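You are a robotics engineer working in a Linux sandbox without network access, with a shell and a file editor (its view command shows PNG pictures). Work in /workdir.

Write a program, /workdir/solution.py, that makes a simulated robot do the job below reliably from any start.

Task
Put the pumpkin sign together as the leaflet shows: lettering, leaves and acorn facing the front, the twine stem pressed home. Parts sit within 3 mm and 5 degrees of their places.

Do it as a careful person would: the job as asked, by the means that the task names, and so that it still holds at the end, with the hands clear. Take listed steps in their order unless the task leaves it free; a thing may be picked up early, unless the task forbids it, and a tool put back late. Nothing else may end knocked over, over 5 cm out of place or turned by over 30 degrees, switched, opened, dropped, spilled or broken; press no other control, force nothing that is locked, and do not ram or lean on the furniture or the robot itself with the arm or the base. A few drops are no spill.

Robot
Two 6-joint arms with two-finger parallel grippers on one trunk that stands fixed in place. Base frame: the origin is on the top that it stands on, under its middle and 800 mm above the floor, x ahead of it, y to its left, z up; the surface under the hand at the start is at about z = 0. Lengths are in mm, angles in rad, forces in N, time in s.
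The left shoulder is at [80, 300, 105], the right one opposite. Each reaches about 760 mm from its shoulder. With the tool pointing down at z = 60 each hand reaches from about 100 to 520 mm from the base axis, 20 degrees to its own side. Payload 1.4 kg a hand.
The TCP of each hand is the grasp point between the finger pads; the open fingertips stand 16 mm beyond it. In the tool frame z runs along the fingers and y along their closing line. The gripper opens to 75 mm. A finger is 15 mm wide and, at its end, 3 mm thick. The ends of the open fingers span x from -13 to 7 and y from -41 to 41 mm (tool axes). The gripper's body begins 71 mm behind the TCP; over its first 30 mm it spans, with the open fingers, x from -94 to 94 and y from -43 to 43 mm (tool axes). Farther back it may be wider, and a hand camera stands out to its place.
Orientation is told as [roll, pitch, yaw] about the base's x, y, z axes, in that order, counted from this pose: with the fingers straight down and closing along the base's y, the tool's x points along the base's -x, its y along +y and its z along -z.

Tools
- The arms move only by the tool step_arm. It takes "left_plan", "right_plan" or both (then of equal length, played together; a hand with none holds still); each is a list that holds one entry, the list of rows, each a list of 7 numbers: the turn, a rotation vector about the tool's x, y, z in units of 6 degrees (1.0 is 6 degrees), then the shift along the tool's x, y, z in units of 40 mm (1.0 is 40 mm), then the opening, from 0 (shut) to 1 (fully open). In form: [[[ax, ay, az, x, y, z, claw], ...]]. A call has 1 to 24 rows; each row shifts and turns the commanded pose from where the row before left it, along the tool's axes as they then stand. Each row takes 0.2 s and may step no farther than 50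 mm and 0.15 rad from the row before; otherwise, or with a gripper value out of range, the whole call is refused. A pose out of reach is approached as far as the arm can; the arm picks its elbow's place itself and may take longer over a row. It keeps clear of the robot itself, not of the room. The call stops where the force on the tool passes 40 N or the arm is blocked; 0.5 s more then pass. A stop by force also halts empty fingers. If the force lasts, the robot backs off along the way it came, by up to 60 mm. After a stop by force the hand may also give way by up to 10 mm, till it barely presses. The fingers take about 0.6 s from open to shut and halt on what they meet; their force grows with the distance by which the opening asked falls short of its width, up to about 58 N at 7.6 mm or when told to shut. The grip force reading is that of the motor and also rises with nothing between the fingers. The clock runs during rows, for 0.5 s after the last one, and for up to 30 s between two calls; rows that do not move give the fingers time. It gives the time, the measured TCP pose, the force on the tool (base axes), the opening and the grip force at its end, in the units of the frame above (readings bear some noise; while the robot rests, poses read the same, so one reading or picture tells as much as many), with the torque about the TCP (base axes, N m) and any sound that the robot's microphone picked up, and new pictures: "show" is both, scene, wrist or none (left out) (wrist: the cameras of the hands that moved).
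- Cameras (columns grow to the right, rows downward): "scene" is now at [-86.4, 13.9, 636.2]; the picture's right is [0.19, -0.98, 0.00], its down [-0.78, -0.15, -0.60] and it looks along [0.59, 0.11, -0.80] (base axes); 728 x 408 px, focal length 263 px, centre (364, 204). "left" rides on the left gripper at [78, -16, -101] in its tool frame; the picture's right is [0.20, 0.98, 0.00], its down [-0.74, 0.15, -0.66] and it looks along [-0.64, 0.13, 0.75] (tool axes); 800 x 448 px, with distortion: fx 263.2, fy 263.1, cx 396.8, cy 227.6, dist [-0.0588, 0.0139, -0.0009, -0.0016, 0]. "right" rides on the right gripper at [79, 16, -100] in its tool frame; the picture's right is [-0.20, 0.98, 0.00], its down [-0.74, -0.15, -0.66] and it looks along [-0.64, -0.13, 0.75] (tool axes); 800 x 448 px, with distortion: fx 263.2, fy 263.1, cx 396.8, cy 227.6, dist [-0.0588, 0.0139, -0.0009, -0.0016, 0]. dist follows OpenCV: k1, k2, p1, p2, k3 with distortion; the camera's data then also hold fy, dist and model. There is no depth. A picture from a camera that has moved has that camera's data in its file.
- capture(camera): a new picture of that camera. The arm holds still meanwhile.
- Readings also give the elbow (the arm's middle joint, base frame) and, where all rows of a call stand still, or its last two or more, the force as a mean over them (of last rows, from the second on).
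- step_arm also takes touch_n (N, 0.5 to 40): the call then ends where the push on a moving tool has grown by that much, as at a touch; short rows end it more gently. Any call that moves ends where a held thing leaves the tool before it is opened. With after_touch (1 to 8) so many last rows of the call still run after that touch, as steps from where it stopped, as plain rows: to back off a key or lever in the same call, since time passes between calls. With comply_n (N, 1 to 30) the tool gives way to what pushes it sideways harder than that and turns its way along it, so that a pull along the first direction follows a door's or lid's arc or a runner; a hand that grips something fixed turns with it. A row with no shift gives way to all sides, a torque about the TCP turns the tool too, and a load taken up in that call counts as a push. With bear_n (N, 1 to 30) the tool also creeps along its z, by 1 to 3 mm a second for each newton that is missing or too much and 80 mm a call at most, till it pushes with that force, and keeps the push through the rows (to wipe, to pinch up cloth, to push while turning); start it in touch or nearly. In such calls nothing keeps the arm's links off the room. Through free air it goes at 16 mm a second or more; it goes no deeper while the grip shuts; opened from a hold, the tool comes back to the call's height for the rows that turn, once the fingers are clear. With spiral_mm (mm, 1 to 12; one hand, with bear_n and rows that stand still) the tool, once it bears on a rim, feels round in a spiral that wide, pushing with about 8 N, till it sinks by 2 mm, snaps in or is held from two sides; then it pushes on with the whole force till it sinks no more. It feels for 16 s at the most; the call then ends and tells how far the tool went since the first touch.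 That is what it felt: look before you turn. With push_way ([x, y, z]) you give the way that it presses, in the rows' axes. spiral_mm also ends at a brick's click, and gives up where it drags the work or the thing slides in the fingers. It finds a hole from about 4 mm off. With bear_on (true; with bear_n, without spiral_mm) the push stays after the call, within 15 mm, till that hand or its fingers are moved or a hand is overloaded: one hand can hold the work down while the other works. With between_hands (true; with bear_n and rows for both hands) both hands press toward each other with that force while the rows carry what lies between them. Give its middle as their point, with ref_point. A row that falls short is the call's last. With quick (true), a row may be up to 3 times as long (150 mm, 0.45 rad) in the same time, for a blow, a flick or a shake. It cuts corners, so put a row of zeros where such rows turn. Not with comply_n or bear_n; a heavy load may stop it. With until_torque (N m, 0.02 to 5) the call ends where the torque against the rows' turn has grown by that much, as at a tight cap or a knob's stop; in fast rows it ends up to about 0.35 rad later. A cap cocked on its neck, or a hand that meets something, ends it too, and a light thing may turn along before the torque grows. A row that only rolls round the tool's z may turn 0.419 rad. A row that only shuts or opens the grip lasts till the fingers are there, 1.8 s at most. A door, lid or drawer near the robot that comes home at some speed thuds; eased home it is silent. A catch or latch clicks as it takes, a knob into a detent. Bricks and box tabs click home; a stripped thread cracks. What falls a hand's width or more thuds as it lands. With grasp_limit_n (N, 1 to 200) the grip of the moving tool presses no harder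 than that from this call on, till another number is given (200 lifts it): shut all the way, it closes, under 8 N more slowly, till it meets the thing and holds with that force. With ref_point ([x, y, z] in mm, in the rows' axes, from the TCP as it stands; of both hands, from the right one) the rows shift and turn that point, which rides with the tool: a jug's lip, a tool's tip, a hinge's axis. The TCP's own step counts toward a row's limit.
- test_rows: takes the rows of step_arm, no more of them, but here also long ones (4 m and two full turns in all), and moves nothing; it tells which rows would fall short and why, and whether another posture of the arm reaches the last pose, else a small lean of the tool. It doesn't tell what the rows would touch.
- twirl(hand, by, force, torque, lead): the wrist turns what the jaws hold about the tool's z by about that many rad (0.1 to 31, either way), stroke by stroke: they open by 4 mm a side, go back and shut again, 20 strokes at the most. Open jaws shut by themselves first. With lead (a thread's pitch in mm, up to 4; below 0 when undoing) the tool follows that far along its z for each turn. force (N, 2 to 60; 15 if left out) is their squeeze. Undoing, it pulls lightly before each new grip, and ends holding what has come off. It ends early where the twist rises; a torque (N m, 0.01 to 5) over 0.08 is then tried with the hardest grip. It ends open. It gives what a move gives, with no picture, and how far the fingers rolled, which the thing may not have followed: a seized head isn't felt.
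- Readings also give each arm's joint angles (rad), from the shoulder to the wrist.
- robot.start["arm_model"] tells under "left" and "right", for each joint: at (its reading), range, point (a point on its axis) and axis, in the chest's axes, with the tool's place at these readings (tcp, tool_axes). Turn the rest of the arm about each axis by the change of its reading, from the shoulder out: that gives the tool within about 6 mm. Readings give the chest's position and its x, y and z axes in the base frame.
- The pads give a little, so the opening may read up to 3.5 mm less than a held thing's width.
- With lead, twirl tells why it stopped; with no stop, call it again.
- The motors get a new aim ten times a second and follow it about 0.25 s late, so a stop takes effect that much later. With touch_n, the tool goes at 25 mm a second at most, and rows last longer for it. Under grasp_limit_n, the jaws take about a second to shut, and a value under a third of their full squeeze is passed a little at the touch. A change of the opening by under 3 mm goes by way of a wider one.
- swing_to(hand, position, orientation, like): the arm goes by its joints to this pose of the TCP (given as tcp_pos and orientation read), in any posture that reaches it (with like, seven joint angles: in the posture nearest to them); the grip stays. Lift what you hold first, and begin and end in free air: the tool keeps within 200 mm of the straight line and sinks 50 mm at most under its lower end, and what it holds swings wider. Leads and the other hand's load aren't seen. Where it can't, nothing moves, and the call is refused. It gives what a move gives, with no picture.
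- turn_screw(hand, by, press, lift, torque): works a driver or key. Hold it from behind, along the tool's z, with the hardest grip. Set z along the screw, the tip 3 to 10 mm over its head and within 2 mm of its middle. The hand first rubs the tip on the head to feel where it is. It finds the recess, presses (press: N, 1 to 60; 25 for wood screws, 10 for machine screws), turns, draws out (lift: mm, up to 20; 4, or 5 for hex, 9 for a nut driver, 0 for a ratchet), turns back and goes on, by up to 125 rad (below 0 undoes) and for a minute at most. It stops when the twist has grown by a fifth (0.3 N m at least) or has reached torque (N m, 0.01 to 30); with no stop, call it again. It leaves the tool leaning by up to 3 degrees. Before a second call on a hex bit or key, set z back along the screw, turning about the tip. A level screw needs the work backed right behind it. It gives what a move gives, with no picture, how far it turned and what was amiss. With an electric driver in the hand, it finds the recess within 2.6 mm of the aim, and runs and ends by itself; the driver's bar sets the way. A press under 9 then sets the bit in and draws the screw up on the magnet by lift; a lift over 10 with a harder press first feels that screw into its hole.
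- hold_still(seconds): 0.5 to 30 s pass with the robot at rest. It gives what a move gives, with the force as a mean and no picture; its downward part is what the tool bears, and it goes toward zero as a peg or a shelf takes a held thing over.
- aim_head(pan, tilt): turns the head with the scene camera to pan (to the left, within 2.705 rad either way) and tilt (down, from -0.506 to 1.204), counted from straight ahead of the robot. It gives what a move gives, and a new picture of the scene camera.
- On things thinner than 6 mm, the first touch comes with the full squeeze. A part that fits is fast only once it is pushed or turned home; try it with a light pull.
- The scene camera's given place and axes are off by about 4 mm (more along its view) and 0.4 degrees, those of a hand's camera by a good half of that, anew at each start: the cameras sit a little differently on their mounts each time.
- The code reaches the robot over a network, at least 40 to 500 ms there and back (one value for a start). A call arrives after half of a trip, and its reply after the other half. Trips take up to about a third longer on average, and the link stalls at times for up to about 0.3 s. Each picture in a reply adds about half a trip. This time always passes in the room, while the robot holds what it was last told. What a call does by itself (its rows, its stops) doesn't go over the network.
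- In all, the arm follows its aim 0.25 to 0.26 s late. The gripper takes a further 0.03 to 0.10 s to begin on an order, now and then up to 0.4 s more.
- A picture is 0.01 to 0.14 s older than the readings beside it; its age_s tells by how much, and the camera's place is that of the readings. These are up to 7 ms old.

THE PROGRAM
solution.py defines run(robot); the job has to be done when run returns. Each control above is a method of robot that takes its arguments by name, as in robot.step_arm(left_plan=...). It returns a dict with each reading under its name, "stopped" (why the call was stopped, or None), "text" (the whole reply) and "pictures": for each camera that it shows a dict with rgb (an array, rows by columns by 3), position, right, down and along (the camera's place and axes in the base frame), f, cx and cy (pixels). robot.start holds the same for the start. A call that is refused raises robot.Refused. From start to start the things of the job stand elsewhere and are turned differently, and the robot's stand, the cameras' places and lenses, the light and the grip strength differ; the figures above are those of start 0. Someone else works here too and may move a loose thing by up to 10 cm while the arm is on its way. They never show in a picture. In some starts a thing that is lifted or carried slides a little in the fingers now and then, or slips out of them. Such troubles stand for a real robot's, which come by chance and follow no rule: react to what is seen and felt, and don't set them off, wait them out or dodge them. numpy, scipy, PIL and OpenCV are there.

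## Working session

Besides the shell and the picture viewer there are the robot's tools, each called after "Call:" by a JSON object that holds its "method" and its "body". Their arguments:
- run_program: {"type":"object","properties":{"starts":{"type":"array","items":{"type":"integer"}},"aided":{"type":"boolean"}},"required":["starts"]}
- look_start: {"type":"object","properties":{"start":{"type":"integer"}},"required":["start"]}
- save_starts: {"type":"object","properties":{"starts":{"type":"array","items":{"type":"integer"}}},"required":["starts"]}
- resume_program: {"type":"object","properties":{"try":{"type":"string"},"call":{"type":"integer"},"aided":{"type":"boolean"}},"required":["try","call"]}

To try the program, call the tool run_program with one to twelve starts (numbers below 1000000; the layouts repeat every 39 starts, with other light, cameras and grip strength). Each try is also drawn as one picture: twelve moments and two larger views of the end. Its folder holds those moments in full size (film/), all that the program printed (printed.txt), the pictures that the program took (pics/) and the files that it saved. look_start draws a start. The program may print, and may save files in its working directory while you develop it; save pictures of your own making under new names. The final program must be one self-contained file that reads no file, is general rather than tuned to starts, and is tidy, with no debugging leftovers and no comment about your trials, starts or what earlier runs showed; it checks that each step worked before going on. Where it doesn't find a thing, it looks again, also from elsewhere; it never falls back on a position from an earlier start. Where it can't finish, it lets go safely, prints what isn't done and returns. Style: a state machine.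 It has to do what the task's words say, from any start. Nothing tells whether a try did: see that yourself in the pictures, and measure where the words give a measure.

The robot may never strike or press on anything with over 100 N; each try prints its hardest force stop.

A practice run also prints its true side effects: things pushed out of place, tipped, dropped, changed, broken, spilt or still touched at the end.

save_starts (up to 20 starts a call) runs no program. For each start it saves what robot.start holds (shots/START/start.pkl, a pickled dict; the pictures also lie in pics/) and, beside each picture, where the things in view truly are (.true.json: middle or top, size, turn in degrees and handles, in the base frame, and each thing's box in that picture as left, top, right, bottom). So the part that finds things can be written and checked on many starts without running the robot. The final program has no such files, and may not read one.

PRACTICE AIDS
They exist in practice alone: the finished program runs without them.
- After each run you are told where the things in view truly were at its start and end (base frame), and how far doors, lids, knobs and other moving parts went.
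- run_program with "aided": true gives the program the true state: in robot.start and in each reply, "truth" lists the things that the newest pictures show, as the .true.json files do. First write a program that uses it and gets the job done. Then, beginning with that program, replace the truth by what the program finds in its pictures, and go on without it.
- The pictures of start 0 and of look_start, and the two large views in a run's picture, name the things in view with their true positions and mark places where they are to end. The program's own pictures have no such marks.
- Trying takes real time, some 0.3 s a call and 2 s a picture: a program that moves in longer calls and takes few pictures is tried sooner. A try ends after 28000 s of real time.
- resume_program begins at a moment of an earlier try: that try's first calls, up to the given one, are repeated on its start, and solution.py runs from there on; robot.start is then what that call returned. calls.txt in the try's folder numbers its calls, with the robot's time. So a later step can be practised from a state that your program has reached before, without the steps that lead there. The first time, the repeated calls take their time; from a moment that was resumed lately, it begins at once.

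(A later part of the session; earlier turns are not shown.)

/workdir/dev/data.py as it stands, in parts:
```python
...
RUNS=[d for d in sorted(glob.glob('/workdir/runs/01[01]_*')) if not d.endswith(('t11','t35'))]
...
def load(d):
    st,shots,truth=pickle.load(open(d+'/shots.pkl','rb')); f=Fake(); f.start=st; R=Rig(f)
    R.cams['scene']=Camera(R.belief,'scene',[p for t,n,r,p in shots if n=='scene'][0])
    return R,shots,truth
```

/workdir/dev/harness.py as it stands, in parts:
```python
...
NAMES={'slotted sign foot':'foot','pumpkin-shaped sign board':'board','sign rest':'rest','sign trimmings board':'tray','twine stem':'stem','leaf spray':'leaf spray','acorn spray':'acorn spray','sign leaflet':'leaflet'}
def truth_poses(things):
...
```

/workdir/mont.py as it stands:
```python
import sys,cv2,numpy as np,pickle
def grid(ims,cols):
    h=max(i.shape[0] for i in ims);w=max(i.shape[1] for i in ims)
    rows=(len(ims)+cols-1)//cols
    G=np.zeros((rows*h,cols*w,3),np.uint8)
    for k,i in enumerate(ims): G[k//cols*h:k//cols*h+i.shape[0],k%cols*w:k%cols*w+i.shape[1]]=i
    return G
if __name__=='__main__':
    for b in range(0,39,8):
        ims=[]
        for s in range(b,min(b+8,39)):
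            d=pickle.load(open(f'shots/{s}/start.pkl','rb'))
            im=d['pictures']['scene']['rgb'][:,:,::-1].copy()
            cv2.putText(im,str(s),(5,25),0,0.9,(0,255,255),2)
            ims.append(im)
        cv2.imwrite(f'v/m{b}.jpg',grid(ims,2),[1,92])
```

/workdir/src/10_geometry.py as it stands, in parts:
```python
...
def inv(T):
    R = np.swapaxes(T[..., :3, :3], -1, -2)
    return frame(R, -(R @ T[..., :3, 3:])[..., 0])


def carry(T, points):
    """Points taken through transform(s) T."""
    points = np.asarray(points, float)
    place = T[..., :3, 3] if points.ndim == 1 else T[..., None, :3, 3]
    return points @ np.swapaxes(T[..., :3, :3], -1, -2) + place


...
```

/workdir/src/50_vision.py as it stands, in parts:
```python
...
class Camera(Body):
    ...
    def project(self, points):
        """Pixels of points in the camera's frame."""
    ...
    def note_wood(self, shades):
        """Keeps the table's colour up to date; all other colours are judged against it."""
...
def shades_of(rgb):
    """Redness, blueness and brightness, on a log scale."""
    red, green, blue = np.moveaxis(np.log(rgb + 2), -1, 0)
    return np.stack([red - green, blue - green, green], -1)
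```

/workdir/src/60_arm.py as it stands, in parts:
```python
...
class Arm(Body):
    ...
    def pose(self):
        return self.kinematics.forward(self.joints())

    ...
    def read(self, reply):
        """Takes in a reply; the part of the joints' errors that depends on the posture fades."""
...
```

```bash
cd /workdir && cat src/60_arm* src/70_room*
```

```text
# ---------------------------------------------------------------- the arms

FULL_OPENING = 75.0


class Trouble(Exception):
    """A step did not work; the state machine takes stock and tries again."""


class Arm(Body):
    """One arm. Poses and joint angles are true ones, except the readings and the aim."""

    OFFSET, STANCE = 0.02, 0.002

    def __init__(self, robot, belief, name):
        start = robot.start
        self.robot, self.name, self.side = robot, name, 1 if name == "left" else -1
        self.kinematics = Kinematics(start["arm_model"][name], np.array(start["chest position"]))
        self.offsets, self.stance, self.lead = np.zeros((3, 6))
        super().__init__(belief, None, None, np.eye(6) * self.OFFSET ** 2)
        self.stance_slot = belief.reserve(np.eye(6) * self.STANCE ** 2, self.correct_stance)
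        self.angles, self.load = None, None
        self.read(start)
        self.aim, self.opening = self.reading, min(self.width, FULL_OPENING)

    def correct(self, step):
        self.offsets = self.offsets + step

    def correct_stance(self, step):
        self.stance = self.stance + step

    def joints(self):
        return self.angles + self.offsets + self.stance

    def pose(self):
        return self.kinematics.forward(self.joints())

    def sway(self):
        rows = self.belief.rows(self.slot) + self.belief.rows(self.stance_slot)
        return self.kinematics.jacobian(self.joints()) @ rows

    def read(self, reply):
        """Takes in a reply; the part of the joints' errors that depends on the posture fades."""
        R = Rotation.from_euler("xyz", reply[self.name + "_orientation"]).as_matrix()
        self.reading = frame(R @ FINGERS_DOWN, reply[self.name + "_tcp_pos"])
        self.width = reply[self.name + "_width"]
        self.force = np.array(reply[self.name + "_wrist_force"])
        angles = self.kinematics.inverse(self.reading)
        if self.angles is not None:
            kept = math.exp(-np.abs(angles - self.angles).max() / 0.3)
            self.shake(kept, self.STANCE * math.sqrt(1 - kept ** 2))
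        self.angles = angles

    def shake(self, kept, sigma):
        self.stance = self.stance * kept
        self.belief.redefine(self.stance_slot, kept * self.belief.rows(self.stance_slot), np.eye(6) * sigma ** 2)

    def aim_for(self, q):
        return self.kinematics.forward(q - self.offsets - self.stance + self.lead)

    def drive(self, aims, pace=1.0, **options):
        """Takes the commanded pose through the aims. Tells whether the calls ran to their end."""
        rows = []
        for aim in aims:
            step = step_between(self.aim, aim)
            count = int(max(np.linalg.norm(step[:3]) / 45, np.linalg.norm(step[3:]) / 0.14) / pace) + 1
            for pose in blend(self.aim, aim, count):
                step = step_between(self.aim, pose)
                rows.append(np.r_[step[3:] / math.radians(6), step[:3] / 40, self.opening / FULL_OPENING].tolist())
                self.aim = pose
        for first in range(0, len(rows), 24):
            try:
                reply = self.robot.step_arm(**{self.name + "_plan": [rows[first:first + 24]]}, **options)
            except self.robot.Refused as refusal:
                self.read(self.robot.hold_still(seconds=0.5))
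                self.aim = self.reading
                raise Trouble(f"the {self.name} arm refused a move: {refusal}")
            self.read(reply)
            if reply["stopped"] or "out of reach" in reply["text"]:
                self.aim, self.lead = self.reading, np.zeros(6)
                return False
        return True

    def follow(self, path):
        """Goes through free air along a row of postures."""
        self.lead = np.zeros(6)
        postures = [np.linspace(a, b, int(np.abs(b - a).max() / 0.07) + 2)[1:] for a, b in zip(path, path[1:])]
        if not self.drive(self.aim_for(np.concatenate(postures))):
            raise Trouble(f"the {self.name} arm was stopped on its way")

    def slide(self, T, pace=0.3):
        """Goes straight to the pose T."""
        if not self.drive([self.aim_for(self.kinematics.inverse(T))], pace):
            raise Trouble(f"the {self.name} hand was stopped")

    def settle(self, T, point=(0, 0, 0), within=1.0, slack=Z * 0, tries=8):
        """Leads the aim against friction and sag until a point of the tool is where T has it.

        An error along slack counts only by a third. Tells whether it got there.
        """
        goal = self.kinematics.inverse(T)
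        self.slide(T)
        for _ in range(tries):
            pose = self.pose()
            miss = carry(T, point) - carry(pose, point)
            turn = np.linalg.norm(step_between(pose, T)[3:])
            if np.linalg.norm(miss - slack * (miss @ slack) * 2 / 3) < within and turn < 0.015 * within + 0.008:
                return True
            self.lead = np.clip(self.lead + 0.7 * (goal - self.joints()), -0.04, 0.04)
            self.slide(T)
        return False

    def grip(self, opening, force=200):
        """Opens or shuts the fingers and waits for them."""
        self.opening = min(opening, FULL_OPENING)
        self.drive([self.aim] * (3 if opening else 6), grasp_limit_n=force)

    def balls(self, q, opening):
        """Balls that cover the arm in posture(s) q: centres, radii and how many are of the upper arm."""
        T, places, axes = self.kinematics.chain(q)
        base, shoulder, elbow, wrist, knuckle = (places[..., k, :] for k in range(5))
        crook = elbow + 55 * unit(np.cross(wrist - elbow, axes[..., 2, :]))
        links = [(base - 60 * Z, 52), (shoulder, 56)]
        links += [(shoulder + (elbow - shoulder) * share, 44) for share in (0.25, 0.5, 0.75)]
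        links += [(elbow, 58)] + [(crook + (wrist - crook) * share, 42) for share in (0.05, 0.3, 0.55, 0.8, 1)]
        links += [((wrist + knuckle) / 2, 42), (knuckle, 44)]
        hand = self.hand_balls(opening)
        centres = np.concatenate([np.stack([place for place, _ in links], -2), carry(T, hand[:, :3])], -2)
        return centres, np.r_[[radius for _, radius in links], hand[:, 3]]

    def hand_balls(self, opening):
        finger = FINGER_BALLS + (0, opening / 2, 0, 0)
        return np.r_[[(87, -18 * self.side, -108, 24)], HAND_BALLS, finger, finger * (1, -1, 1, 1)]


# ---------------------------------------------------------------- keeping clear

ROOMY = 22.0


def box_gaps(points, frames, halves):
    """Signed distance of each point from the nearest box."""
    back = inv(frames).astype(np.float32)
    flat = points.reshape(-1, 3).astype(np.float32)
    beyond = np.abs(back[:, :3, :3] @ flat.T + back[:, :3, 3:]) - halves[:, :, None].astype(np.float32)
    gaps = np.sqrt(np.square(np.maximum(beyond, 0)).sum(1)) + np.minimum(beyond.max(1), 0)
    return gaps.min(0).reshape(points.shape[:-1])


def ball_gaps(points, centres, radii):
    """Distance of each point from the nearest ball."""
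    squares = (np.square(points).sum(-1)[..., None] + np.square(centres).sum(-1)[..., None, :]
               - 2 * points @ np.swapaxes(centres, -1, -2))
    return (np.sqrt(np.maximum(squares, 0)) - radii).min(-1)


class Room:
    """The obstacles around the arms, and ways between them."""

    def __init__(self, arms, things, random):
        self.arms, self.things, self.random = arms, things, random

    def other(self, arm):
        return self.arms[self.arms[0] is arm]

    def boxes(self, ignore=(), placed=None):
        """Frames and half sizes of all obstacles; placed gives things other poses than they have."""
        poses = {thing: thing.pose() for thing in self.things.values() if thing.known} | (placed or {})
        leaflet, rest = self.things["leaflet"], self.things["rest"]
        back = leaflet.pose()[0, 3] + 225 if leaflet.known else 640
        left = carry(rest.pose(), REST.points)[:, 1].max() + 25 if rest.known else 2000
        low, high = np.array([
            [(-160, -45, 0), (35, 45, 800)],                        # the head's post
            [(back, -2000, 0), (2000, 2000, 2000)],                 # glassware, wall and shelves
            [(130, left, 0), (back, 3000, 150)],                    # the crates beyond the rest
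            [(back - 290, left + 90, 0), (back, 3000, 300)],
        ], float).transpose(1, 0, 2)
        frames, halves = [frame(p=(low + high) / 2)], [(high - low) / 2]
        for thing, T in poses.items():
            if thing not in ignore:
                frames.append(T @ thing.shape.boxes)
                halves.append(thing.shape.halves)
        return np.concatenate(frames), np.concatenate(halves)

    def gap(self, arm, q, opening=None, ignore=(), placed=None, loaded=True, alone=False):
        """The arm's least distance from anything, in posture(s) q.

        With loaded, what it holds counts as part of it; with alone, the other arm does not count.
        """
        centres, radii = arm.balls(q, arm.width if opening is None else opening)
        if arm.load and loaded:
            dots = carry(arm.kinematics.forward(q) @ arm.load.local, arm.load.shape.dots)
            centres, radii = np.concatenate([centres, dots], -2), np.r_[radii, np.ones(dots.shape[-2])]
        other = self.other(arm)
        ignore = (*ignore, arm.load, other.load if alone else None)
        gaps = np.minimum(box_gaps(centres, *self.boxes(ignore, placed)), centres[..., 2])
        if not alone:
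            gaps = np.minimum(gaps, ball_gaps(centres, *other.balls(other.joints(), other.width)))
        own = ball_gaps(centres[..., 11:, :], centres[..., :5, :], radii[:5] + 12)
        gaps[..., 11:] = np.minimum(gaps[..., 11:], own)
        return (gaps - radii)[..., 2:].min(-1)

    def route(self, arm, goal, opening=None):
        """A row of postures from the present one to goal, or None."""
        start = arm.joints()
        need = min(ROOMY, self.gap(arm, np.array([start, goal]), opening).min() - 2)

        def free(a, b):
            count = int(np.abs(b - a).max() / 0.05) + 3
            return bool(self.gap(arm, np.linspace(a, b, count)[1:-1], opening).min() > need)

        if free(start, goal):
            return [start, goal]
        share = self.random.uniform(0, 1, (400, 1)).round(1)
        vias = start + share * (goal - start) + (0, -0.25, -0.1, 0, 0, 0)
        vias += self.random.normal(size=(400, 6)) * self.random.uniform(0.05, 0.55, (400, 1))
        vias = vias[arm.kinematics.slack(vias) > 0.1]
        vias = vias[self.gap(arm, vias, opening) > ROOMY]
        vias = vias[np.argsort(np.linalg.norm(vias - start, axis=1) + np.linalg.norm(vias - goal, axis=1))]
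        outward, inward = [], []
        for via in vias[:150]:
            ends = free(start, via), free(via, goal)
            if all(ends):
                return [start, via, goal]
            outward += [via] * ends[0]
            inward += [via] * ends[1]
        return next(([start, a, b, goal] for a in outward[:12] for b in inward[:12] if free(a, b)), None)

    def travel(self, arm, goal):
        path = self.route(arm, goal)
        if path is None:
            raise Trouble(f"the {arm.name} arm finds no free way")
        arm.follow(path)

    def vantages(self, camera, target, distance, side, about=(), count=5000):
        """Postures that show target from about that distance and that side, the best first.

        The things in about may stand in the line of sight.
        """
        arm, random = camera.parent, self.random
        ways = unit(unit(side) + random.normal(size=(count, 3)) * random.uniform(0.05, 0.7, (count, 1)))
        spans = distance * random.uniform(0.85, 1.6, count)
        rays = unit(np.c_[random.uniform(-0.5, 0.5, count), random.uniform(-0.55, -0.38, count), np.ones(count)])
        across = unit(np.cross(ways, random.normal(size=(count, 3))))
        level = unit(np.cross(rays, Y))
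        R = (np.stack([-ways, across, np.cross(-ways, across)], -1)
             @ np.stack([rays, level, np.cross(rays, level)], -2))
        eyes = target + ways * spans[:, None]
        q = arm.kinematics.inverse(frame(R, eyes) @ inv(camera.local))
        cost = angle_between(ways, side) + 1.5 * np.log(spans / distance) + 0.1 * np.abs(q - arm.joints()).sum(1)
        order = np.argsort(cost)
        order = order[arm.kinematics.slack(q[order]) > 0.15][:300]
        other = self.other(arm)
        sight = target + (eyes[order] - target)[:, None] * np.linspace(0.15, 1, 16)[:, None]
        clear = np.minimum(box_gaps(sight, *self.boxes(about)),
                           ball_gaps(sight, *other.balls(other.joints(), other.width))).min(1) > 8
        return q[order[clear & (self.gap(arm, q[order]) > ROOMY + 6)]]
```

```bash
cd /workdir && cat dev/common.py dev/harness.py dev/collect.py dev/data.py dev/shotsheet.py
```

```text
import sys,os,pickle,json,glob,time
os.environ.setdefault('OMP_NUM_THREADS','1');os.environ.setdefault('OPENBLAS_NUM_THREADS','1')
sys.path.insert(0,'/workdir')
for _f in sorted(glob.glob('/workdir/src/*.py')): exec(compile(open(_f).read(),_f,'exec'))
from mont import grid as grid_
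np.set_printoptions(suppress=True,linewidth=170,precision=3)
def cam_T(p): return frame(Rotation.from_matrix(np.c_[p['right'],p['down'],p['along']]).as_matrix(),p['position'])
def read_T(r,h): return frame(Rotation.from_euler('xyz',r[h+'_orientation']).as_matrix()@FINGERS_DOWN,r[h+'_tcp_pos'])
def Km(p): return np.array([[p['f'],0,p['cx']],[0,p.get('fy',p['f']),p['cy']],[0,0,1.]])
def proj_raw(p,P):
    x=P[...,0]/P[...,2];y=P[...,1]/P[...,2];k1,k2,p1,p2,_=p.get('dist',np.zeros(5));r=x*x+y*y;s=1+k1*r+k2*r*r
    return np.stack([(x*s+2*p1*x*y+p2*(r+2*x*x))*p['f']+p['cx'],(y*s+p1*(r+2*y*y)+2*p2*x*y)*p.get('fy',p['f'])+p['cy']],-1)
def ortho(p,Tcam,Tplane,xr,yr,res):
    u,v=np.meshgrid(np.arange(xr[0],xr[1],res),np.arange(yr[1],yr[0],-res))
    P=carry(inv(Tcam)@Tplane,np.c_[u.ravel(),v.ravel(),0*u.ravel()]); uv=proj_raw(p,P).astype('f4'); uv[P[:,2]<10]=-9
    uv=uv.reshape(u.shape+(2,)); return cv2.remap(p['rgb'],uv[...,0],uv[...,1],cv2.INTER_CUBIC)
def gam(im,g=.7): return (255*(np.clip(im,0,255)/255.)**g).astype('uint8')
def save(im,n='a'): cv2.imwrite(f'/workdir/v/{n}.jpg',np.ascontiguousarray(im[:,:,::-1]),[1,92])
import pickle, time
class Log:
    """dev: records every reply"""
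    def __init__(s, robot):
        s.r = robot; s.log = [('start', {}, robot.start)]; s.start = robot.start; s.Refused = robot.Refused; s.notes = []
    def __getattr__(s, n):
        f = getattr(s.r, n)
        def g(**k):
            r = f(**k); s.log.append((n, k, r)); return r
        return g
    def save(s): pickle.dump(s.log, open('log.pkl', 'wb'))
NAMES={'slotted sign foot':'foot','pumpkin-shaped sign board':'board','sign rest':'rest','sign trimmings board':'tray','twine stem':'stem','leaf spray':'leaf spray','acorn spray':'acorn spray','sign leaflet':'leaflet'}
def truth_poses(things):
    out={}
    for t in things:
        n=NAMES.get(t['name'])
        if not n: continue
        c=np.array(t['centre']); y=math.radians(t['yaw'])
        if n in('foot','rest','tray'): out[n]=upright(c[0],c[1],0,y)
        elif n=='board': out[n]=upright(c[0],c[1],c[2]-80,y)
        elif n=='leaflet': out[n]=upright(c[0],c[1],0,y)@shift(0,-96.5,0)@turned(0,-LEAFLET_LEAN)
        elif n=='leaf spray': out[n]=upright(*c,y)@shift(-9.5,0,-26.5)
        elif n=='stem' and t['tilt']<10: out[n]=upright(*c,y)@shift(0,0,-14)
        else: out[n]=upright(*c,y)@turned(0,math.pi/2)@shift(0,0,-20)
    return out
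SURVEY=np.array([[0.6,-0.55,1.45,1.3,0,0]])
class Rig:
    def __init__(s,robot):
        s.robot=robot; s.belief=b=Belief(); s.random=np.random.default_rng(0)
        s.arms=[Arm(robot,b,n) for n in('left','right')]
        s.things={n:Thing(b,n,sh) for n,sh in {'leaflet':LEAFLET,'tray':TRAY,'rest':REST,'foot':FOOT,'board':BOARD,'stem':STEM,'acorn spray':ACORN_SPRAY,'leaf spray':LEAF_SPRAY}.items()}
        s.room=Room(s.arms,s.things,s.random)
        s.cams={a.name:Camera(b,a.name,robot.start['pictures'][a.name],a) for a in s.arms}
    def lift(s,arm):
        T=arm.pose(); q=arm.joints(); out=unit((T[:3,3]-arm.kinematics.base)*(1,1,0))
        path=[q]
        for h in np.linspace(0,1,6)[1:]:
            for tilt in np.arange(0,1.2,.05):
                n=arm.kinematics.inverse(frame(rot(np.cross(out,Z)*tilt)@T[:3,:3],T[:3,3]+190*h*Z-30*h*h*out))
                if arm.kinematics.slack(n)>.1: path.append(n); break
        return path
def run(robot):
    robot=Log(robot); R=Rig(robot); shots=[]; truth={}
    def note(r):
        tr=r.get('truth') or []
        for t in (tr['things'] if isinstance(tr,dict) else tr): truth[t['name']]=t
    def snap(name,tag):
        r=robot.hold_still(seconds=.5)
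        for a in R.arms: a.read(r)
        c=robot.capture(camera=name); note(c); shots.append((tag,name,r,c['pictures'][name]))
    try:
        note(robot.start); r=robot.aim_head(pan=0,tilt=0.97); note(r)
        for a in R.arms:
            a.follow(R.lift(a)+[SURVEY[0]*(a.side,1,1,1,a.side,a.side)]); snap(a.name,'open'); a.grip(0)
        snap('scene','survey')
        for n,T in truth_poses(truth.values()).items(): R.things[n].restart(T,sigmas(1,.01)); R.things[n].known=True
        L,Rr=R.arms
        for a,n,d,side in((Rr,'tray',380,(-.4,0,1)),(Rr,'acorn spray',170,(-.2,0,1)),(Rr,'acorn spray',150,(-.6,-.6,1)),(Rr,'stem',170,(-.3,0,1)),(Rr,'leaf spray',170,(-1,-.3,1)),(Rr,'foot',230,(-.3,0,1)),(L,'board',250,(-1,0,.7))):
            t=R.things[n]
            if not t.known: print('unknown',n); continue
            V=R.room.vantages(R.cams[a.name],t.middle(),d,np.array(side),(t,R.things['tray']))
            p=next((p for p in (R.room.route(a,q) for q in V[:4]) if p),None)
            if p is None: print('no view',n,len(V)); continue
            a.follow(p); snap(a.name,n)
            if n=='foot': R.room.travel(a,SURVEY[0]*(a.side,1,1,1,a.side,a.side))
    except Trouble as e: print('TROUBLE',e)
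    finally: pickle.dump((robot.start,shots,truth),open('shots.pkl','wb'))
exec(open('/workdir/dev/common.py').read()); exec(open('/workdir/dev/harness.py').read()); exec(open('/workdir/dev/collect.py').read())
RUNS=[d for d in sorted(glob.glob('/workdir/runs/01[01]_*')) if not d.endswith(('t11','t35'))]
class Fake: pass
def load(d):
    st,shots,truth=pickle.load(open(d+'/shots.pkl','rb')); f=Fake(); f.start=st; R=Rig(f)
    R.cams['scene']=Camera(R.belief,'scene',[p for t,n,r,p in shots if n=='scene'][0])
    return R,shots,truth
exec(open('/workdir/dev/common.py').read())
ims=[]
for d in sys.argv[2:]:
    st,shots,truth=pickle.load(open(d+'/shots.pkl','rb'))
    for tag,name,r,p in shots:
        if tag=='open': continue
        im=p['rgb'] if name=='scene' else p['rgb'][::-1,::-1]
        im=cv2.resize(im,None,fx=float(sys.argv[1]),fy=float(sys.argv[1]),interpolation=cv2.INTER_AREA); cv2.putText(im,d[-7:]+' '+tag,(3,14),0,.5,(255,255,0)); ims.append(im)
save(grid_(ims,int(2.2/float(sys.argv[1]))))
```

```bash
cd /workdir && cat dev/c2.py dev/shapefit.py; ls runs v shots | head -90
```

```text
exec(open('/workdir/dev/data.py').read())
ims=[]
want={('t26','acorn spray',1),('rt6','acorn spray',0),('t33','acorn spray',1),('rt8','acorn spray',1),('t33','leaf spray',0),('t27','stem',0)}
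for d in RUNS:
    R,shots,truth=load(d); P=truth_poses(truth.values()); cnt={}
    for tag,n,r,p in shots:
        for a in R.arms: a.read(r)
        c=R.cams[n]; S=shades_of(cv2.GaussianBlur(p['rgb'].astype('f4'),(0,0),.8)); c.note_wood(S)
        k=cnt.get(tag,0); cnt[tag]=k+1
        if (d[-3:],tag,k) in want or (n=='scene' and d[-3:] in('t33','t20')):
            D=S-c.wood; v=np.clip(np.dstack([200+D[...,0]*500,128+(D[...,0]+D[...,1])*-400,90+D[...,1]*450]),0,255).astype('u1'); im=gam(p['rgb'])
            if n=='scene': f=lambda i:cv2.resize(i[90:240,300:600],(450,225))
            else:
                u=c.project(carry(inv(c.pose())@P[tag],R.things[tag].shape.middle)); x=int(np.clip(u[0]-225,0,350)); f=lambda i:i[:225,x:x+450][::-1,::-1]
            ims+=[f(im),f(v)]
save(grid_(ims,4))
exec(open('/workdir/dev/common.py').read())
HAND={'right':np.array([[325,188],[205,360],[255,448],[580,448],[622,290],[472,163],[478,340],[345,335]]),'left':np.array([[325,173],[170,310],[215,448],[550,448],[605,365],[465,195],[445,340],[310,345]])}
def prep(v):
    v['im']=cv2.GaussianBlur(v['p']['rgb'].astype('f4'),(0,0),0.6)
    m=np.zeros((448,800),np.uint8); cv2.fillPoly(m,[HAND[v['h']]],1); v['mask']=cv2.dilate(m,np.ones((9,9)))
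WH=np.array([[.577,.577,.577],[1.4,-1.4,0],[.8,.8,-1.6]])
def samples(v,mesh,T,occ,spacing=3):
    C=inv(v['Tw'])@T
    P,D,F,O=mesh.edges(inv(C)[:3,3],spacing/263.)
    Pc=carry(C,P); uv=proj_raw(v['p'],Pc)
    ok=(Pc[:,2]>30)&(np.abs(Pc[:,0])<1.7*Pc[:,2])&(np.abs(Pc[:,1])<1.1*Pc[:,2])&(uv[:,0]>8)&(uv[:,0]<792)&(uv[:,1]>8)&(uv[:,1]<440)
    ok[ok]=v['mask'][uv[ok,1].astype(int),uv[ok,0].astype(int)]==0
    if ok.sum()<15: return None
    tr=np.concatenate([carry(inv(v['Tw'])@To,m.corners) for m,To in occ])
    ok[ok]=~hidden(Pc[ok],tr)
    if ok.sum()<15: return None
    P,D,F,O,Pc,uv=[a[ok] for a in(P,D,F,O,Pc,uv)]
    t=unit(proj_raw(v['p'],carry(C,P+0.1*D))-uv); n=np.c_[-t[:,1],t[:,0]]
    bary=np.array([np.linalg.lstsq(np.r_[mesh.corners[f].T,[[1,1,1]]],np.r_[p,1],rcond=None)[0] for f,p in zip(F,P)])
    return P,F,bary,uv,n,t,O
def search(v,uv,n,t,R):
    s=np.arange(-R-1,R+1.01,.5); pr=0
    for k in(-1,0,1):
        g=(uv[:,None]+s[None,:,None]*n[:,None]+k*t[:,None]).astype('f4'); pr=pr+cv2.remap(v['im'],g[...,0],g[...,1],cv2.INTER_CUBIC)/3
    g=np.linalg.norm((pr[:,2:]-pr[:,:-2])@WH.T,axis=2); s=s[1:-1]
    pk=(g[:,1:-1]>=g[:,2:])&(g[:,1:-1]>g[:,:-2]); sc=np.where(pk,g[:,1:-1]*np.exp(-.5*(s[1:-1]/(0.7*R))**2),0); j=sc.argmax(1)+1; i=np.arange(len(j))
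    a,b,c=g[i,j-1],g[i,j],g[i,j+1]; off=s[j]+.25*(a-c)/np.minimum(a-2*b+c,-1e-6)
    return np.where(sc.max(1)>0,off,0),np.clip((b-4)/10,0,1)*(sc.max(1)>0)
def fit(V,make,x,sig,Rs,gauge=False,cams=False,spacing=3,occ0=[]):
    """make(x)->[(mesh,T)]"""
    x=np.array(x,float);x0=x.copy();sig=np.array(sig,float);free=np.nonzero(sig)[0]
    for R in Rs:
        objs=make(x); per=[]
        for k in free:
            y=x.copy(); y[k]+=sig[k]*1e-2; per.append(make(y))
        H=np.zeros((len(free)+7,)*2);G=np.zeros(len(free)+7);res=[];keep=[]
        for v in V:
            Js=[];rs=[];ws=[]
            for oi,(m,T) in enumerate(objs):
                S=samples(v,m,T,objs+occ0,spacing)
                if S is None: continue
                P,F,bary,uv,n,t,O=S; off,w=search(v,uv,n,t,R); Ci=inv(v['Tw']); Pw=carry(T,P)
                d=lambda Q:((proj_raw(v['p'],carry(Ci,Q))-uv)*n).sum(1)
                Gw=np.stack([d(Pw+e*.01)/.01 for e in np.eye(3)],1)
                J=[((carry(o[oi][1],np.einsum('nk,nkj->nj',bary,o[oi][0].corners[F]))-Pw)*Gw).sum(1)/(sig[k]*1e-2) for o,k in zip(per,free)]
                J=np.c_[np.array(J).T,Gw,np.cross(Pw-[300,0,0],Gw),((Pw-[300,0,0])*Gw).sum(1),Gw,np.cross(Pw-v['Tw'][:3,3],Gw)]
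                Js.append(J);rs.append(off);ws.append(w/(1+(off/(R*.3))**2))
            if not Js: continue
            J=np.vstack(Js);r=np.concatenate(rs);w=np.concatenate(ws);res.append(r[w>.2]);h=(J.T*w)@J;g=(J.T*w)@r
            cs=cams if cams else 1e-4
            Ci=np.linalg.inv(h[-6:,-6:]+np.diag(1/(cs*np.r_[[1.]*3,[.004]*3])**2))
            H+=h[:-6,:-6]-h[:-6,-6:]@Ci@h[-6:,:-6];G+=g[:-6]-h[:-6,-6:]@Ci@g[-6:];keep.append((v,Ci,g[-6:],h[-6:,:-6]))
        pw=1/np.r_[sig[free],np.r_[[10]*3,[.03]*4]*(1 if gauge else 1e-7)]**2
        d=np.linalg.solve(H+np.diag(pw),G-pw*np.r_[(x-x0)[free],np.zeros(7)]); x[free]+=d[:-7]; g=d[-7:]
        for v,Ci,gg,hh in keep:
            e=Ci@(gg-hh@d); T=v['Tw']; v['Tw']=frame(rot(-e[3:])@T[:3,:3],T[:3,3]-e[:3])
        c=np.array([300,0,0.])
        for v in V:
            T=v['Tw']; v['Tw']=frame(rot(-g[3:6])@T[:3,:3],c+rot(-g[3:6])@(T[:3,3]-g[:3]-c)/(1+g[6]))
        r=np.concatenate(res); print('R',R,'n',len(r),'med',np.median(np.abs(r)).round(3),'gauge',g if gauge else '')
    return x
def show(v,objs,oi=None,z=3,size=None,spacing=2):
    im=cv2.resize(gam(v['p']['rgb']),None,fx=z,fy=z,interpolation=cv2.INTER_CUBIC); U=[]
    for k,(m,T) in enumerate(objs):
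        S=samples(v,m,T,objs,spacing)
        if S is None: continue
        for u in (S[3]+.5)*z-.5: cv2.circle(im,(int(round(u[0])),int(round(u[1]))),1 if z>3 else 0,(0,255,0),-1)
        if k==oi: U=S[3]
    if oi is not None and len(U):
        c=((U.min(0)+U.max(0))/2*z).astype(int); im=cv2.getRectSubPix(im,size,(float(c[0]),float(c[1])))
    return im[::-1,::-1]
def foot_mesh(L=170,W=78,r=6,b=1,sl=79,sw=19,sd=20,H=32):
    return Mesh((0,[rounded(0,0,0,0),rounded(L,W,r,0),rounded(L,W,r,H-b),rounded(L-2*b,W-2*b,r-b,H),rounded(sl,sw,0,H),rounded(sl,sw,0,H-sd),rounded(0,0,0,H-sd)]))
runs:
002_start1
004_start0
005_start0
006_start0
007_start0
008_start0
009_start0
009_start5
010_start19
010_start4
011_start1
011_start11
011_start20
011_start26
011_start27
011_start33
011_start35
011_start6
011_start8
011_start9

shots:
0
1
10
11
12
13
14
15
16
17
18
19
2
20
21
22
23
24
25
26
27
28
29
3
30
31
32
33
34
35
36
37
38
4
5
6
7
8
9

v:
a.jpg
b.jpg
m0.jpg
m16.jpg
m24.jpg
m32.jpg
m8.jpg
```

View /workdir/start0/pics/000_scene.png

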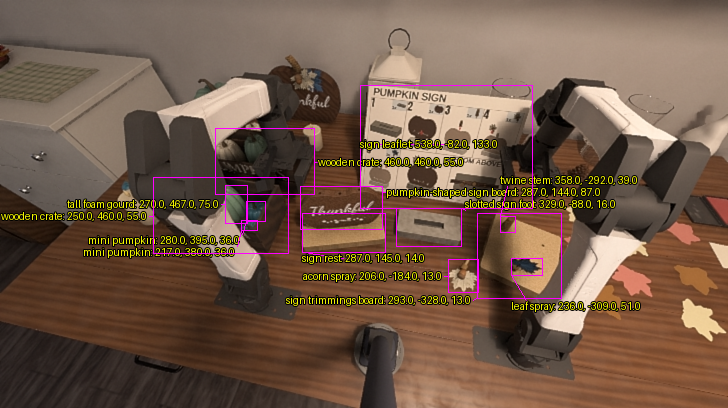

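```bash
cd /workdir && python dev/shotsheet.py 0.55 runs/011_start9 runs/011_start6 && python - <<'E'
exec(open('/workdir/dev/data.py').read())
for d in RUNS:
    R,shots,truth=load(d)
    print(d[-7:],[(NAMES[k][:5],t['centre'],t['yaw'],t.get('tilt')) for k,t in truth.items() if k in NAMES and NAMES[k] in('stem','acorn spray')])
print(truth['acorn spray'])
E
```

```text
start19 [('acorn', [113.0, -41.0, 16.0], -55.0, 73), ('stem', [340.0, 0.0, 39.0], 0.0, 0)]
_start4 [('acorn', [154.0, -121.0, 16.0], -72.0, 73), ('stem', [394.0, -188.0, 39.0], 10.0, 0)]
_start1 [('acorn', [459.0, -180.0, 11.0], 61.0, 66), ('stem', [352.0, -295.0, 39.0], 10.0, 0)]
start20 [('acorn', [595.0, -120.0, 16.0], 21.0, 73), ('stem', [343.0, 52.0, 39.0], 10.0, 0)]
start26 [('acorn', [408.0, -48.0, 11.0], -171.0, 66), ('stem', [418.0, -99.0, 11.0], -34.0, 94)]
start27 [('acorn', [211.0, 6.0, 16.0], -18.0, 73), ('stem', [430.0, 79.0, 39.0], 74.0, 1)]
start33 [('acorn', [409.0, -394.0, 31.0], -149.0, 37), ('stem', [341.0, -266.0, 39.0], 11.0, 0)]
_start6 [('acorn', [368.0, -228.0, 11.0], 61.0, 66), ('stem', [391.0, -248.0, 10.0], -42.0, 94)]
_start8 [('acorn', [314.0, -357.0, 16.0], 1.0, 73), ('stem', [450.0, -79.0, 10.0], -77.0, 94)]
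_start9 [('acorn', [372.0, -509.0, 16.0], 99.0, 73), ('stem', [350.0, -255.0, 11.0], -174.0, 94)]
{'name': 'acorn spray', 'centre': [372.0, -509.0, 16.0], 'size': [69.0, 30.0, 89.0], 'yaw': 99.0, 'tilt': 73, 'foot_top_z': [-30.0, 62.0]}
```

View /workdir/v/a.jpg

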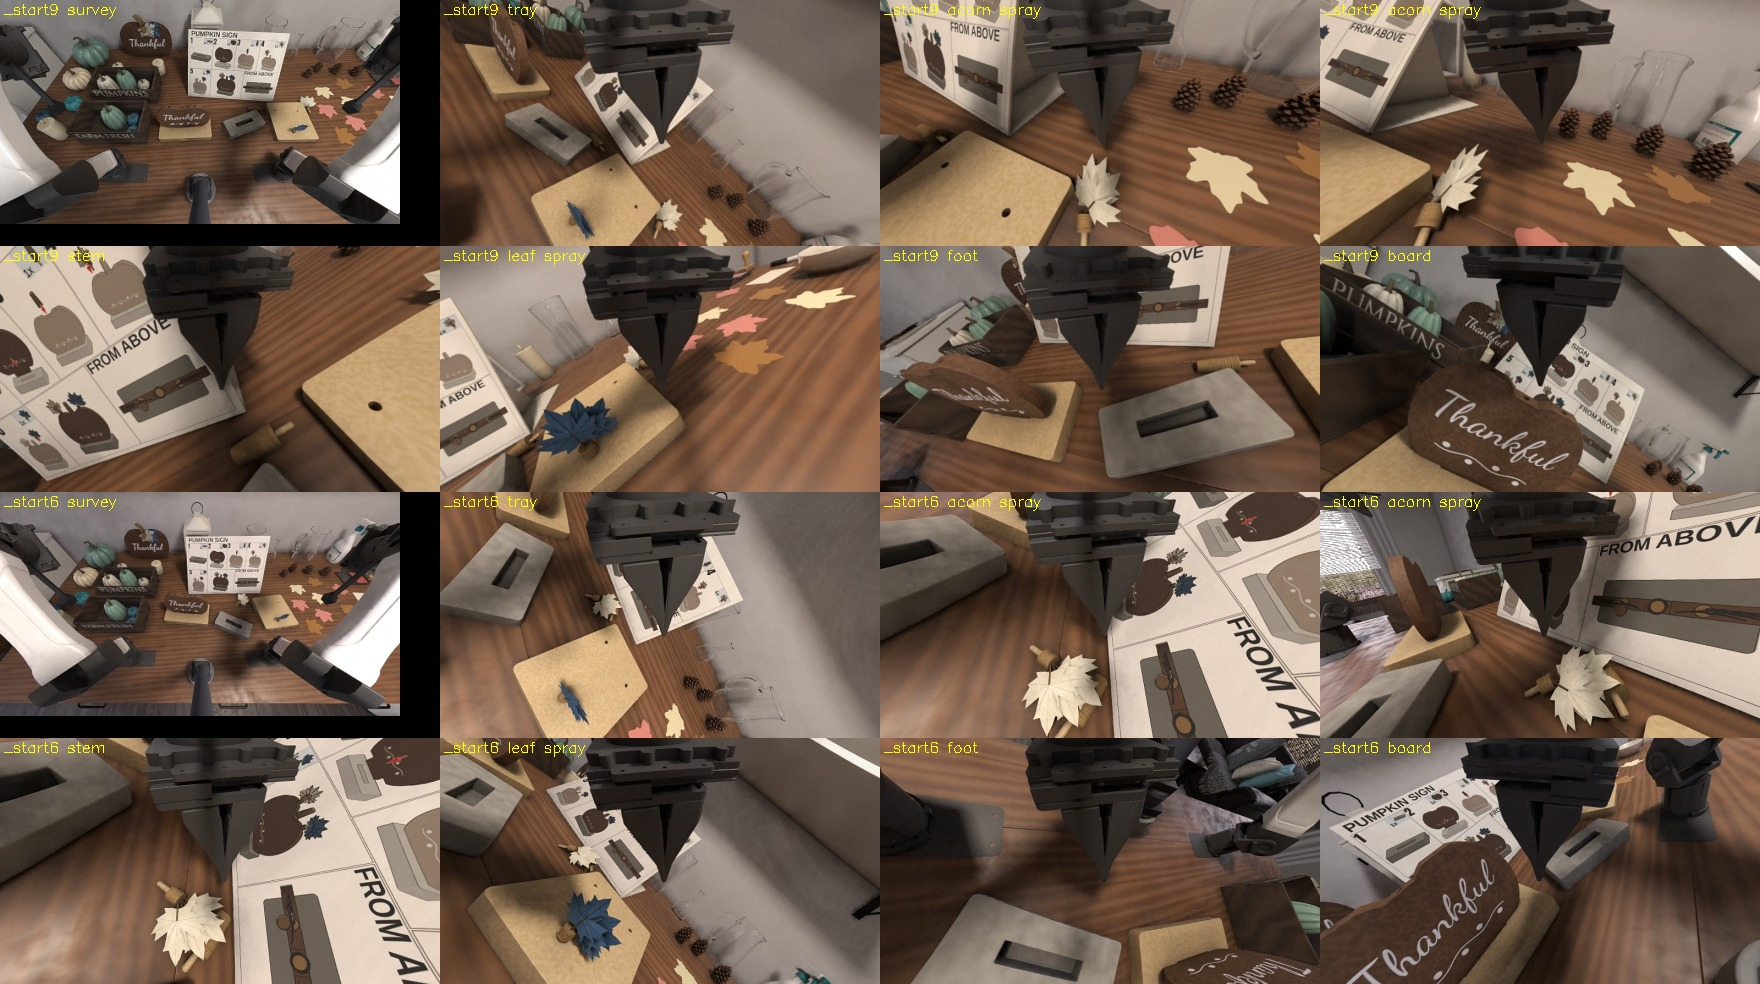

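```bash
cd /workdir && cat > dev/c3.py <<'E'
exec(open('/workdir/dev/data.py').read())
out={k:[] for k in('leaf spray','stem','acorn spray')}
for d in RUNS:
    R,shots,truth=load(d); P=truth_poses(truth.values()); seen=set()
    for tag,n,r,p in shots:
        for a in R.arms: a.read(r)
        c=R.cams[n]; S=shades_of(cv2.GaussianBlur(p['rgb'].astype('f4'),(0,0),.8)); c.note_wood(S)
        if tag in out and tag not in seen:
            seen.add(tag)
            t=[t for k,t in truth.items() if k.endswith(tag)][0]
            pc=carry(inv(c.pose()),np.array(t['centre'])); u=c.project(pc); rad=int(263*45/np.linalg.norm(pc))
            D=(S-c.wood)[max(0,int(u[1])-rad):int(u[1])+rad,max(0,int(u[0])-rad):int(u[0])+rad].reshape(-1,3).astype('f4')
            if len(D)<100: continue
            _,l,C=cv2.kmeans(D*np.float32([1,1,.1]),6,None,(3,30,1e-4),2,cv2.KMEANS_PP_CENTERS); C[:,2]*=10
            n_=np.bincount(l.ravel()); keep=[k for k in np.argsort(C[:,0]) if np.hypot(*C[k,:2])>.07]
            out[tag].append(d[-3:]+' '+' '.join('(%.2f %.2f %.1f)%d'%(*C[k],100*n_[k]/len(D)) for k in keep))
for k,v in out.items(): print(k); print('\n'.join(v))
E
python dev/c3.py
```

```text
leaf spray
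rt1 (-0.65 0.58 -0.4)27 (-0.46 0.44 -0.4)3 (-0.27 0.22 -0.3)3 (-0.18 0.03 0.5)31 (-0.16 0.02 0.1)30 (-0.09 -0.10 -0.3)4
t20 (-0.68 0.62 -0.2)16 (-0.62 0.57 -0.2)10 (-0.45 0.44 -0.1)2 (-0.27 0.22 0.2)3 (-0.18 0.02 0.7)60 (-0.07 -0.06 -0.1)5
t26 (-0.64 0.61 -0.4)15 (-0.46 0.45 -0.3)1 (-0.29 0.24 0.2)2 (-0.20 0.07 0.8)40 (-0.19 0.04 0.7)38 (-0.11 -0.06 -0.0)2
t27 (-0.66 0.58 -0.5)30 (-0.36 0.34 -0.5)2 (-0.19 0.04 0.7)9 (-0.16 0.00 -0.0)48 (-0.08 -0.12 -0.7)6
t33 (-0.62 0.56 -0.0)24 (-0.44 0.42 -0.0)3 (-0.26 0.21 0.2)3 (-0.18 0.03 0.8)45 (-0.15 -0.00 0.1)20 (-0.08 -0.11 0.0)3
rt6 (-0.61 0.56 0.0)32 (-0.45 0.42 -0.0)3 (-0.27 0.22 0.6)6 (-0.17 0.02 0.9)33 (-0.14 -0.01 0.2)19 (-0.06 -0.12 0.2)4
rt8 (-0.62 0.56 -0.2)33 (-0.43 0.41 -0.1)2 (-0.26 0.20 0.2)3 (-0.17 0.02 0.7)46 (-0.14 -0.01 0.1)10 (-0.07 -0.15 -0.1)2
rt9 (-0.63 0.57 -0.3)27 (-0.43 0.42 -0.3)2 (-0.26 0.21 0.1)2 (-0.16 0.02 0.5)58 (-0.08 -0.12 -0.4)4
stem
rt1 (-0.19 0.05 0.8)55 (-0.16 0.02 0.4)9 (-0.09 -0.08 0.3)9 (-0.05 0.08 -0.0)8
t20 (-0.19 0.04 0.8)34 (-0.18 0.01 0.8)32 (-0.15 0.01 0.4)8 (-0.09 -0.10 0.1)11
t26 (-0.27 0.16 0.5)2 (-0.17 0.04 0.4)4 (-0.10 -0.08 0.2)21 (-0.07 0.10 -0.1)36 (0.05 -0.10 -1.2)2
t27 (-0.29 0.25 0.8)5 (-0.19 0.03 0.8)28 (-0.09 -0.11 0.1)17 (-0.07 0.11 -0.0)9
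t33 (-0.19 0.04 0.8)52 (-0.16 0.01 0.4)12 (-0.10 -0.10 0.3)13 (0.02 -0.07 -0.6)7
rt6 (-0.28 0.20 1.2)51 (-0.17 0.08 0.7)5 (-0.08 -0.09 0.5)7 (-0.07 0.08 0.3)10 (0.02 -0.09 -0.1)4
rt8 (-0.28 0.25 0.8)3 (-0.16 0.03 0.6)3 (-0.08 -0.12 0.2)18 (-0.04 0.07 0.1)17 (0.02 -0.07 -0.3)17
rt9 (-0.28 0.24 0.1)10 (-0.08 -0.13 -0.4)17 (-0.07 0.08 -0.3)21 (0.06 -0.09 -1.5)5
acorn spray
t19 (-0.28 0.19 0.9)34 (-0.20 0.20 0.7)10 (-0.11 -0.07 0.1)4 (-0.10 0.13 0.3)18 (-0.06 0.09 0.0)26
rt4 (-0.28 0.19 0.7)34 (-0.17 0.18 0.3)11 (-0.11 -0.06 0.2)3 (-0.07 0.11 0.1)21
rt1 (-0.29 0.20 0.7)50 (-0.19 0.08 0.1)4 (-0.09 -0.09 0.1)7 (-0.07 0.09 -0.2)12 (0.02 -0.09 -0.9)7
t20 (-0.29 0.23 0.6)26 (-0.17 0.11 0.2)4 (-0.11 -0.05 0.3)4 (-0.05 0.06 0.0)32
t26 (-0.28 0.19 0.8)41 (-0.12 0.15 0.2)22 (-0.10 -0.07 0.0)12 (-0.08 0.09 -0.2)15 (0.06 -0.25 -1.4)0
t27 (-0.27 0.16 0.7)15 (-0.15 0.02 0.1)10 (-0.08 0.12 0.3)29 (-0.08 -0.09 0.1)3 (-0.05 0.07 0.1)25
t33 (-0.26 0.18 -0.4)7 (-0.16 0.02 -0.1)24 (-0.07 0.07 -0.3)8 (-0.03 -0.12 -0.7)9
rt6 (-0.29 0.21 1.0)43 (-0.20 0.11 0.4)3 (-0.10 -0.08 0.2)6 (-0.08 0.12 0.2)15
rt8 (-0.26 0.17 0.6)18 (-0.11 -0.06 0.1)5 (0.02 -0.26 -0.4)1 (0.10 0.20 0.4)2
rt9 (-0.28 0.20 0.9)28 (-0.18 0.05 0.7)4 (-0.10 -0.08 0.2)7 (-0.08 0.11 0.2)21
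```

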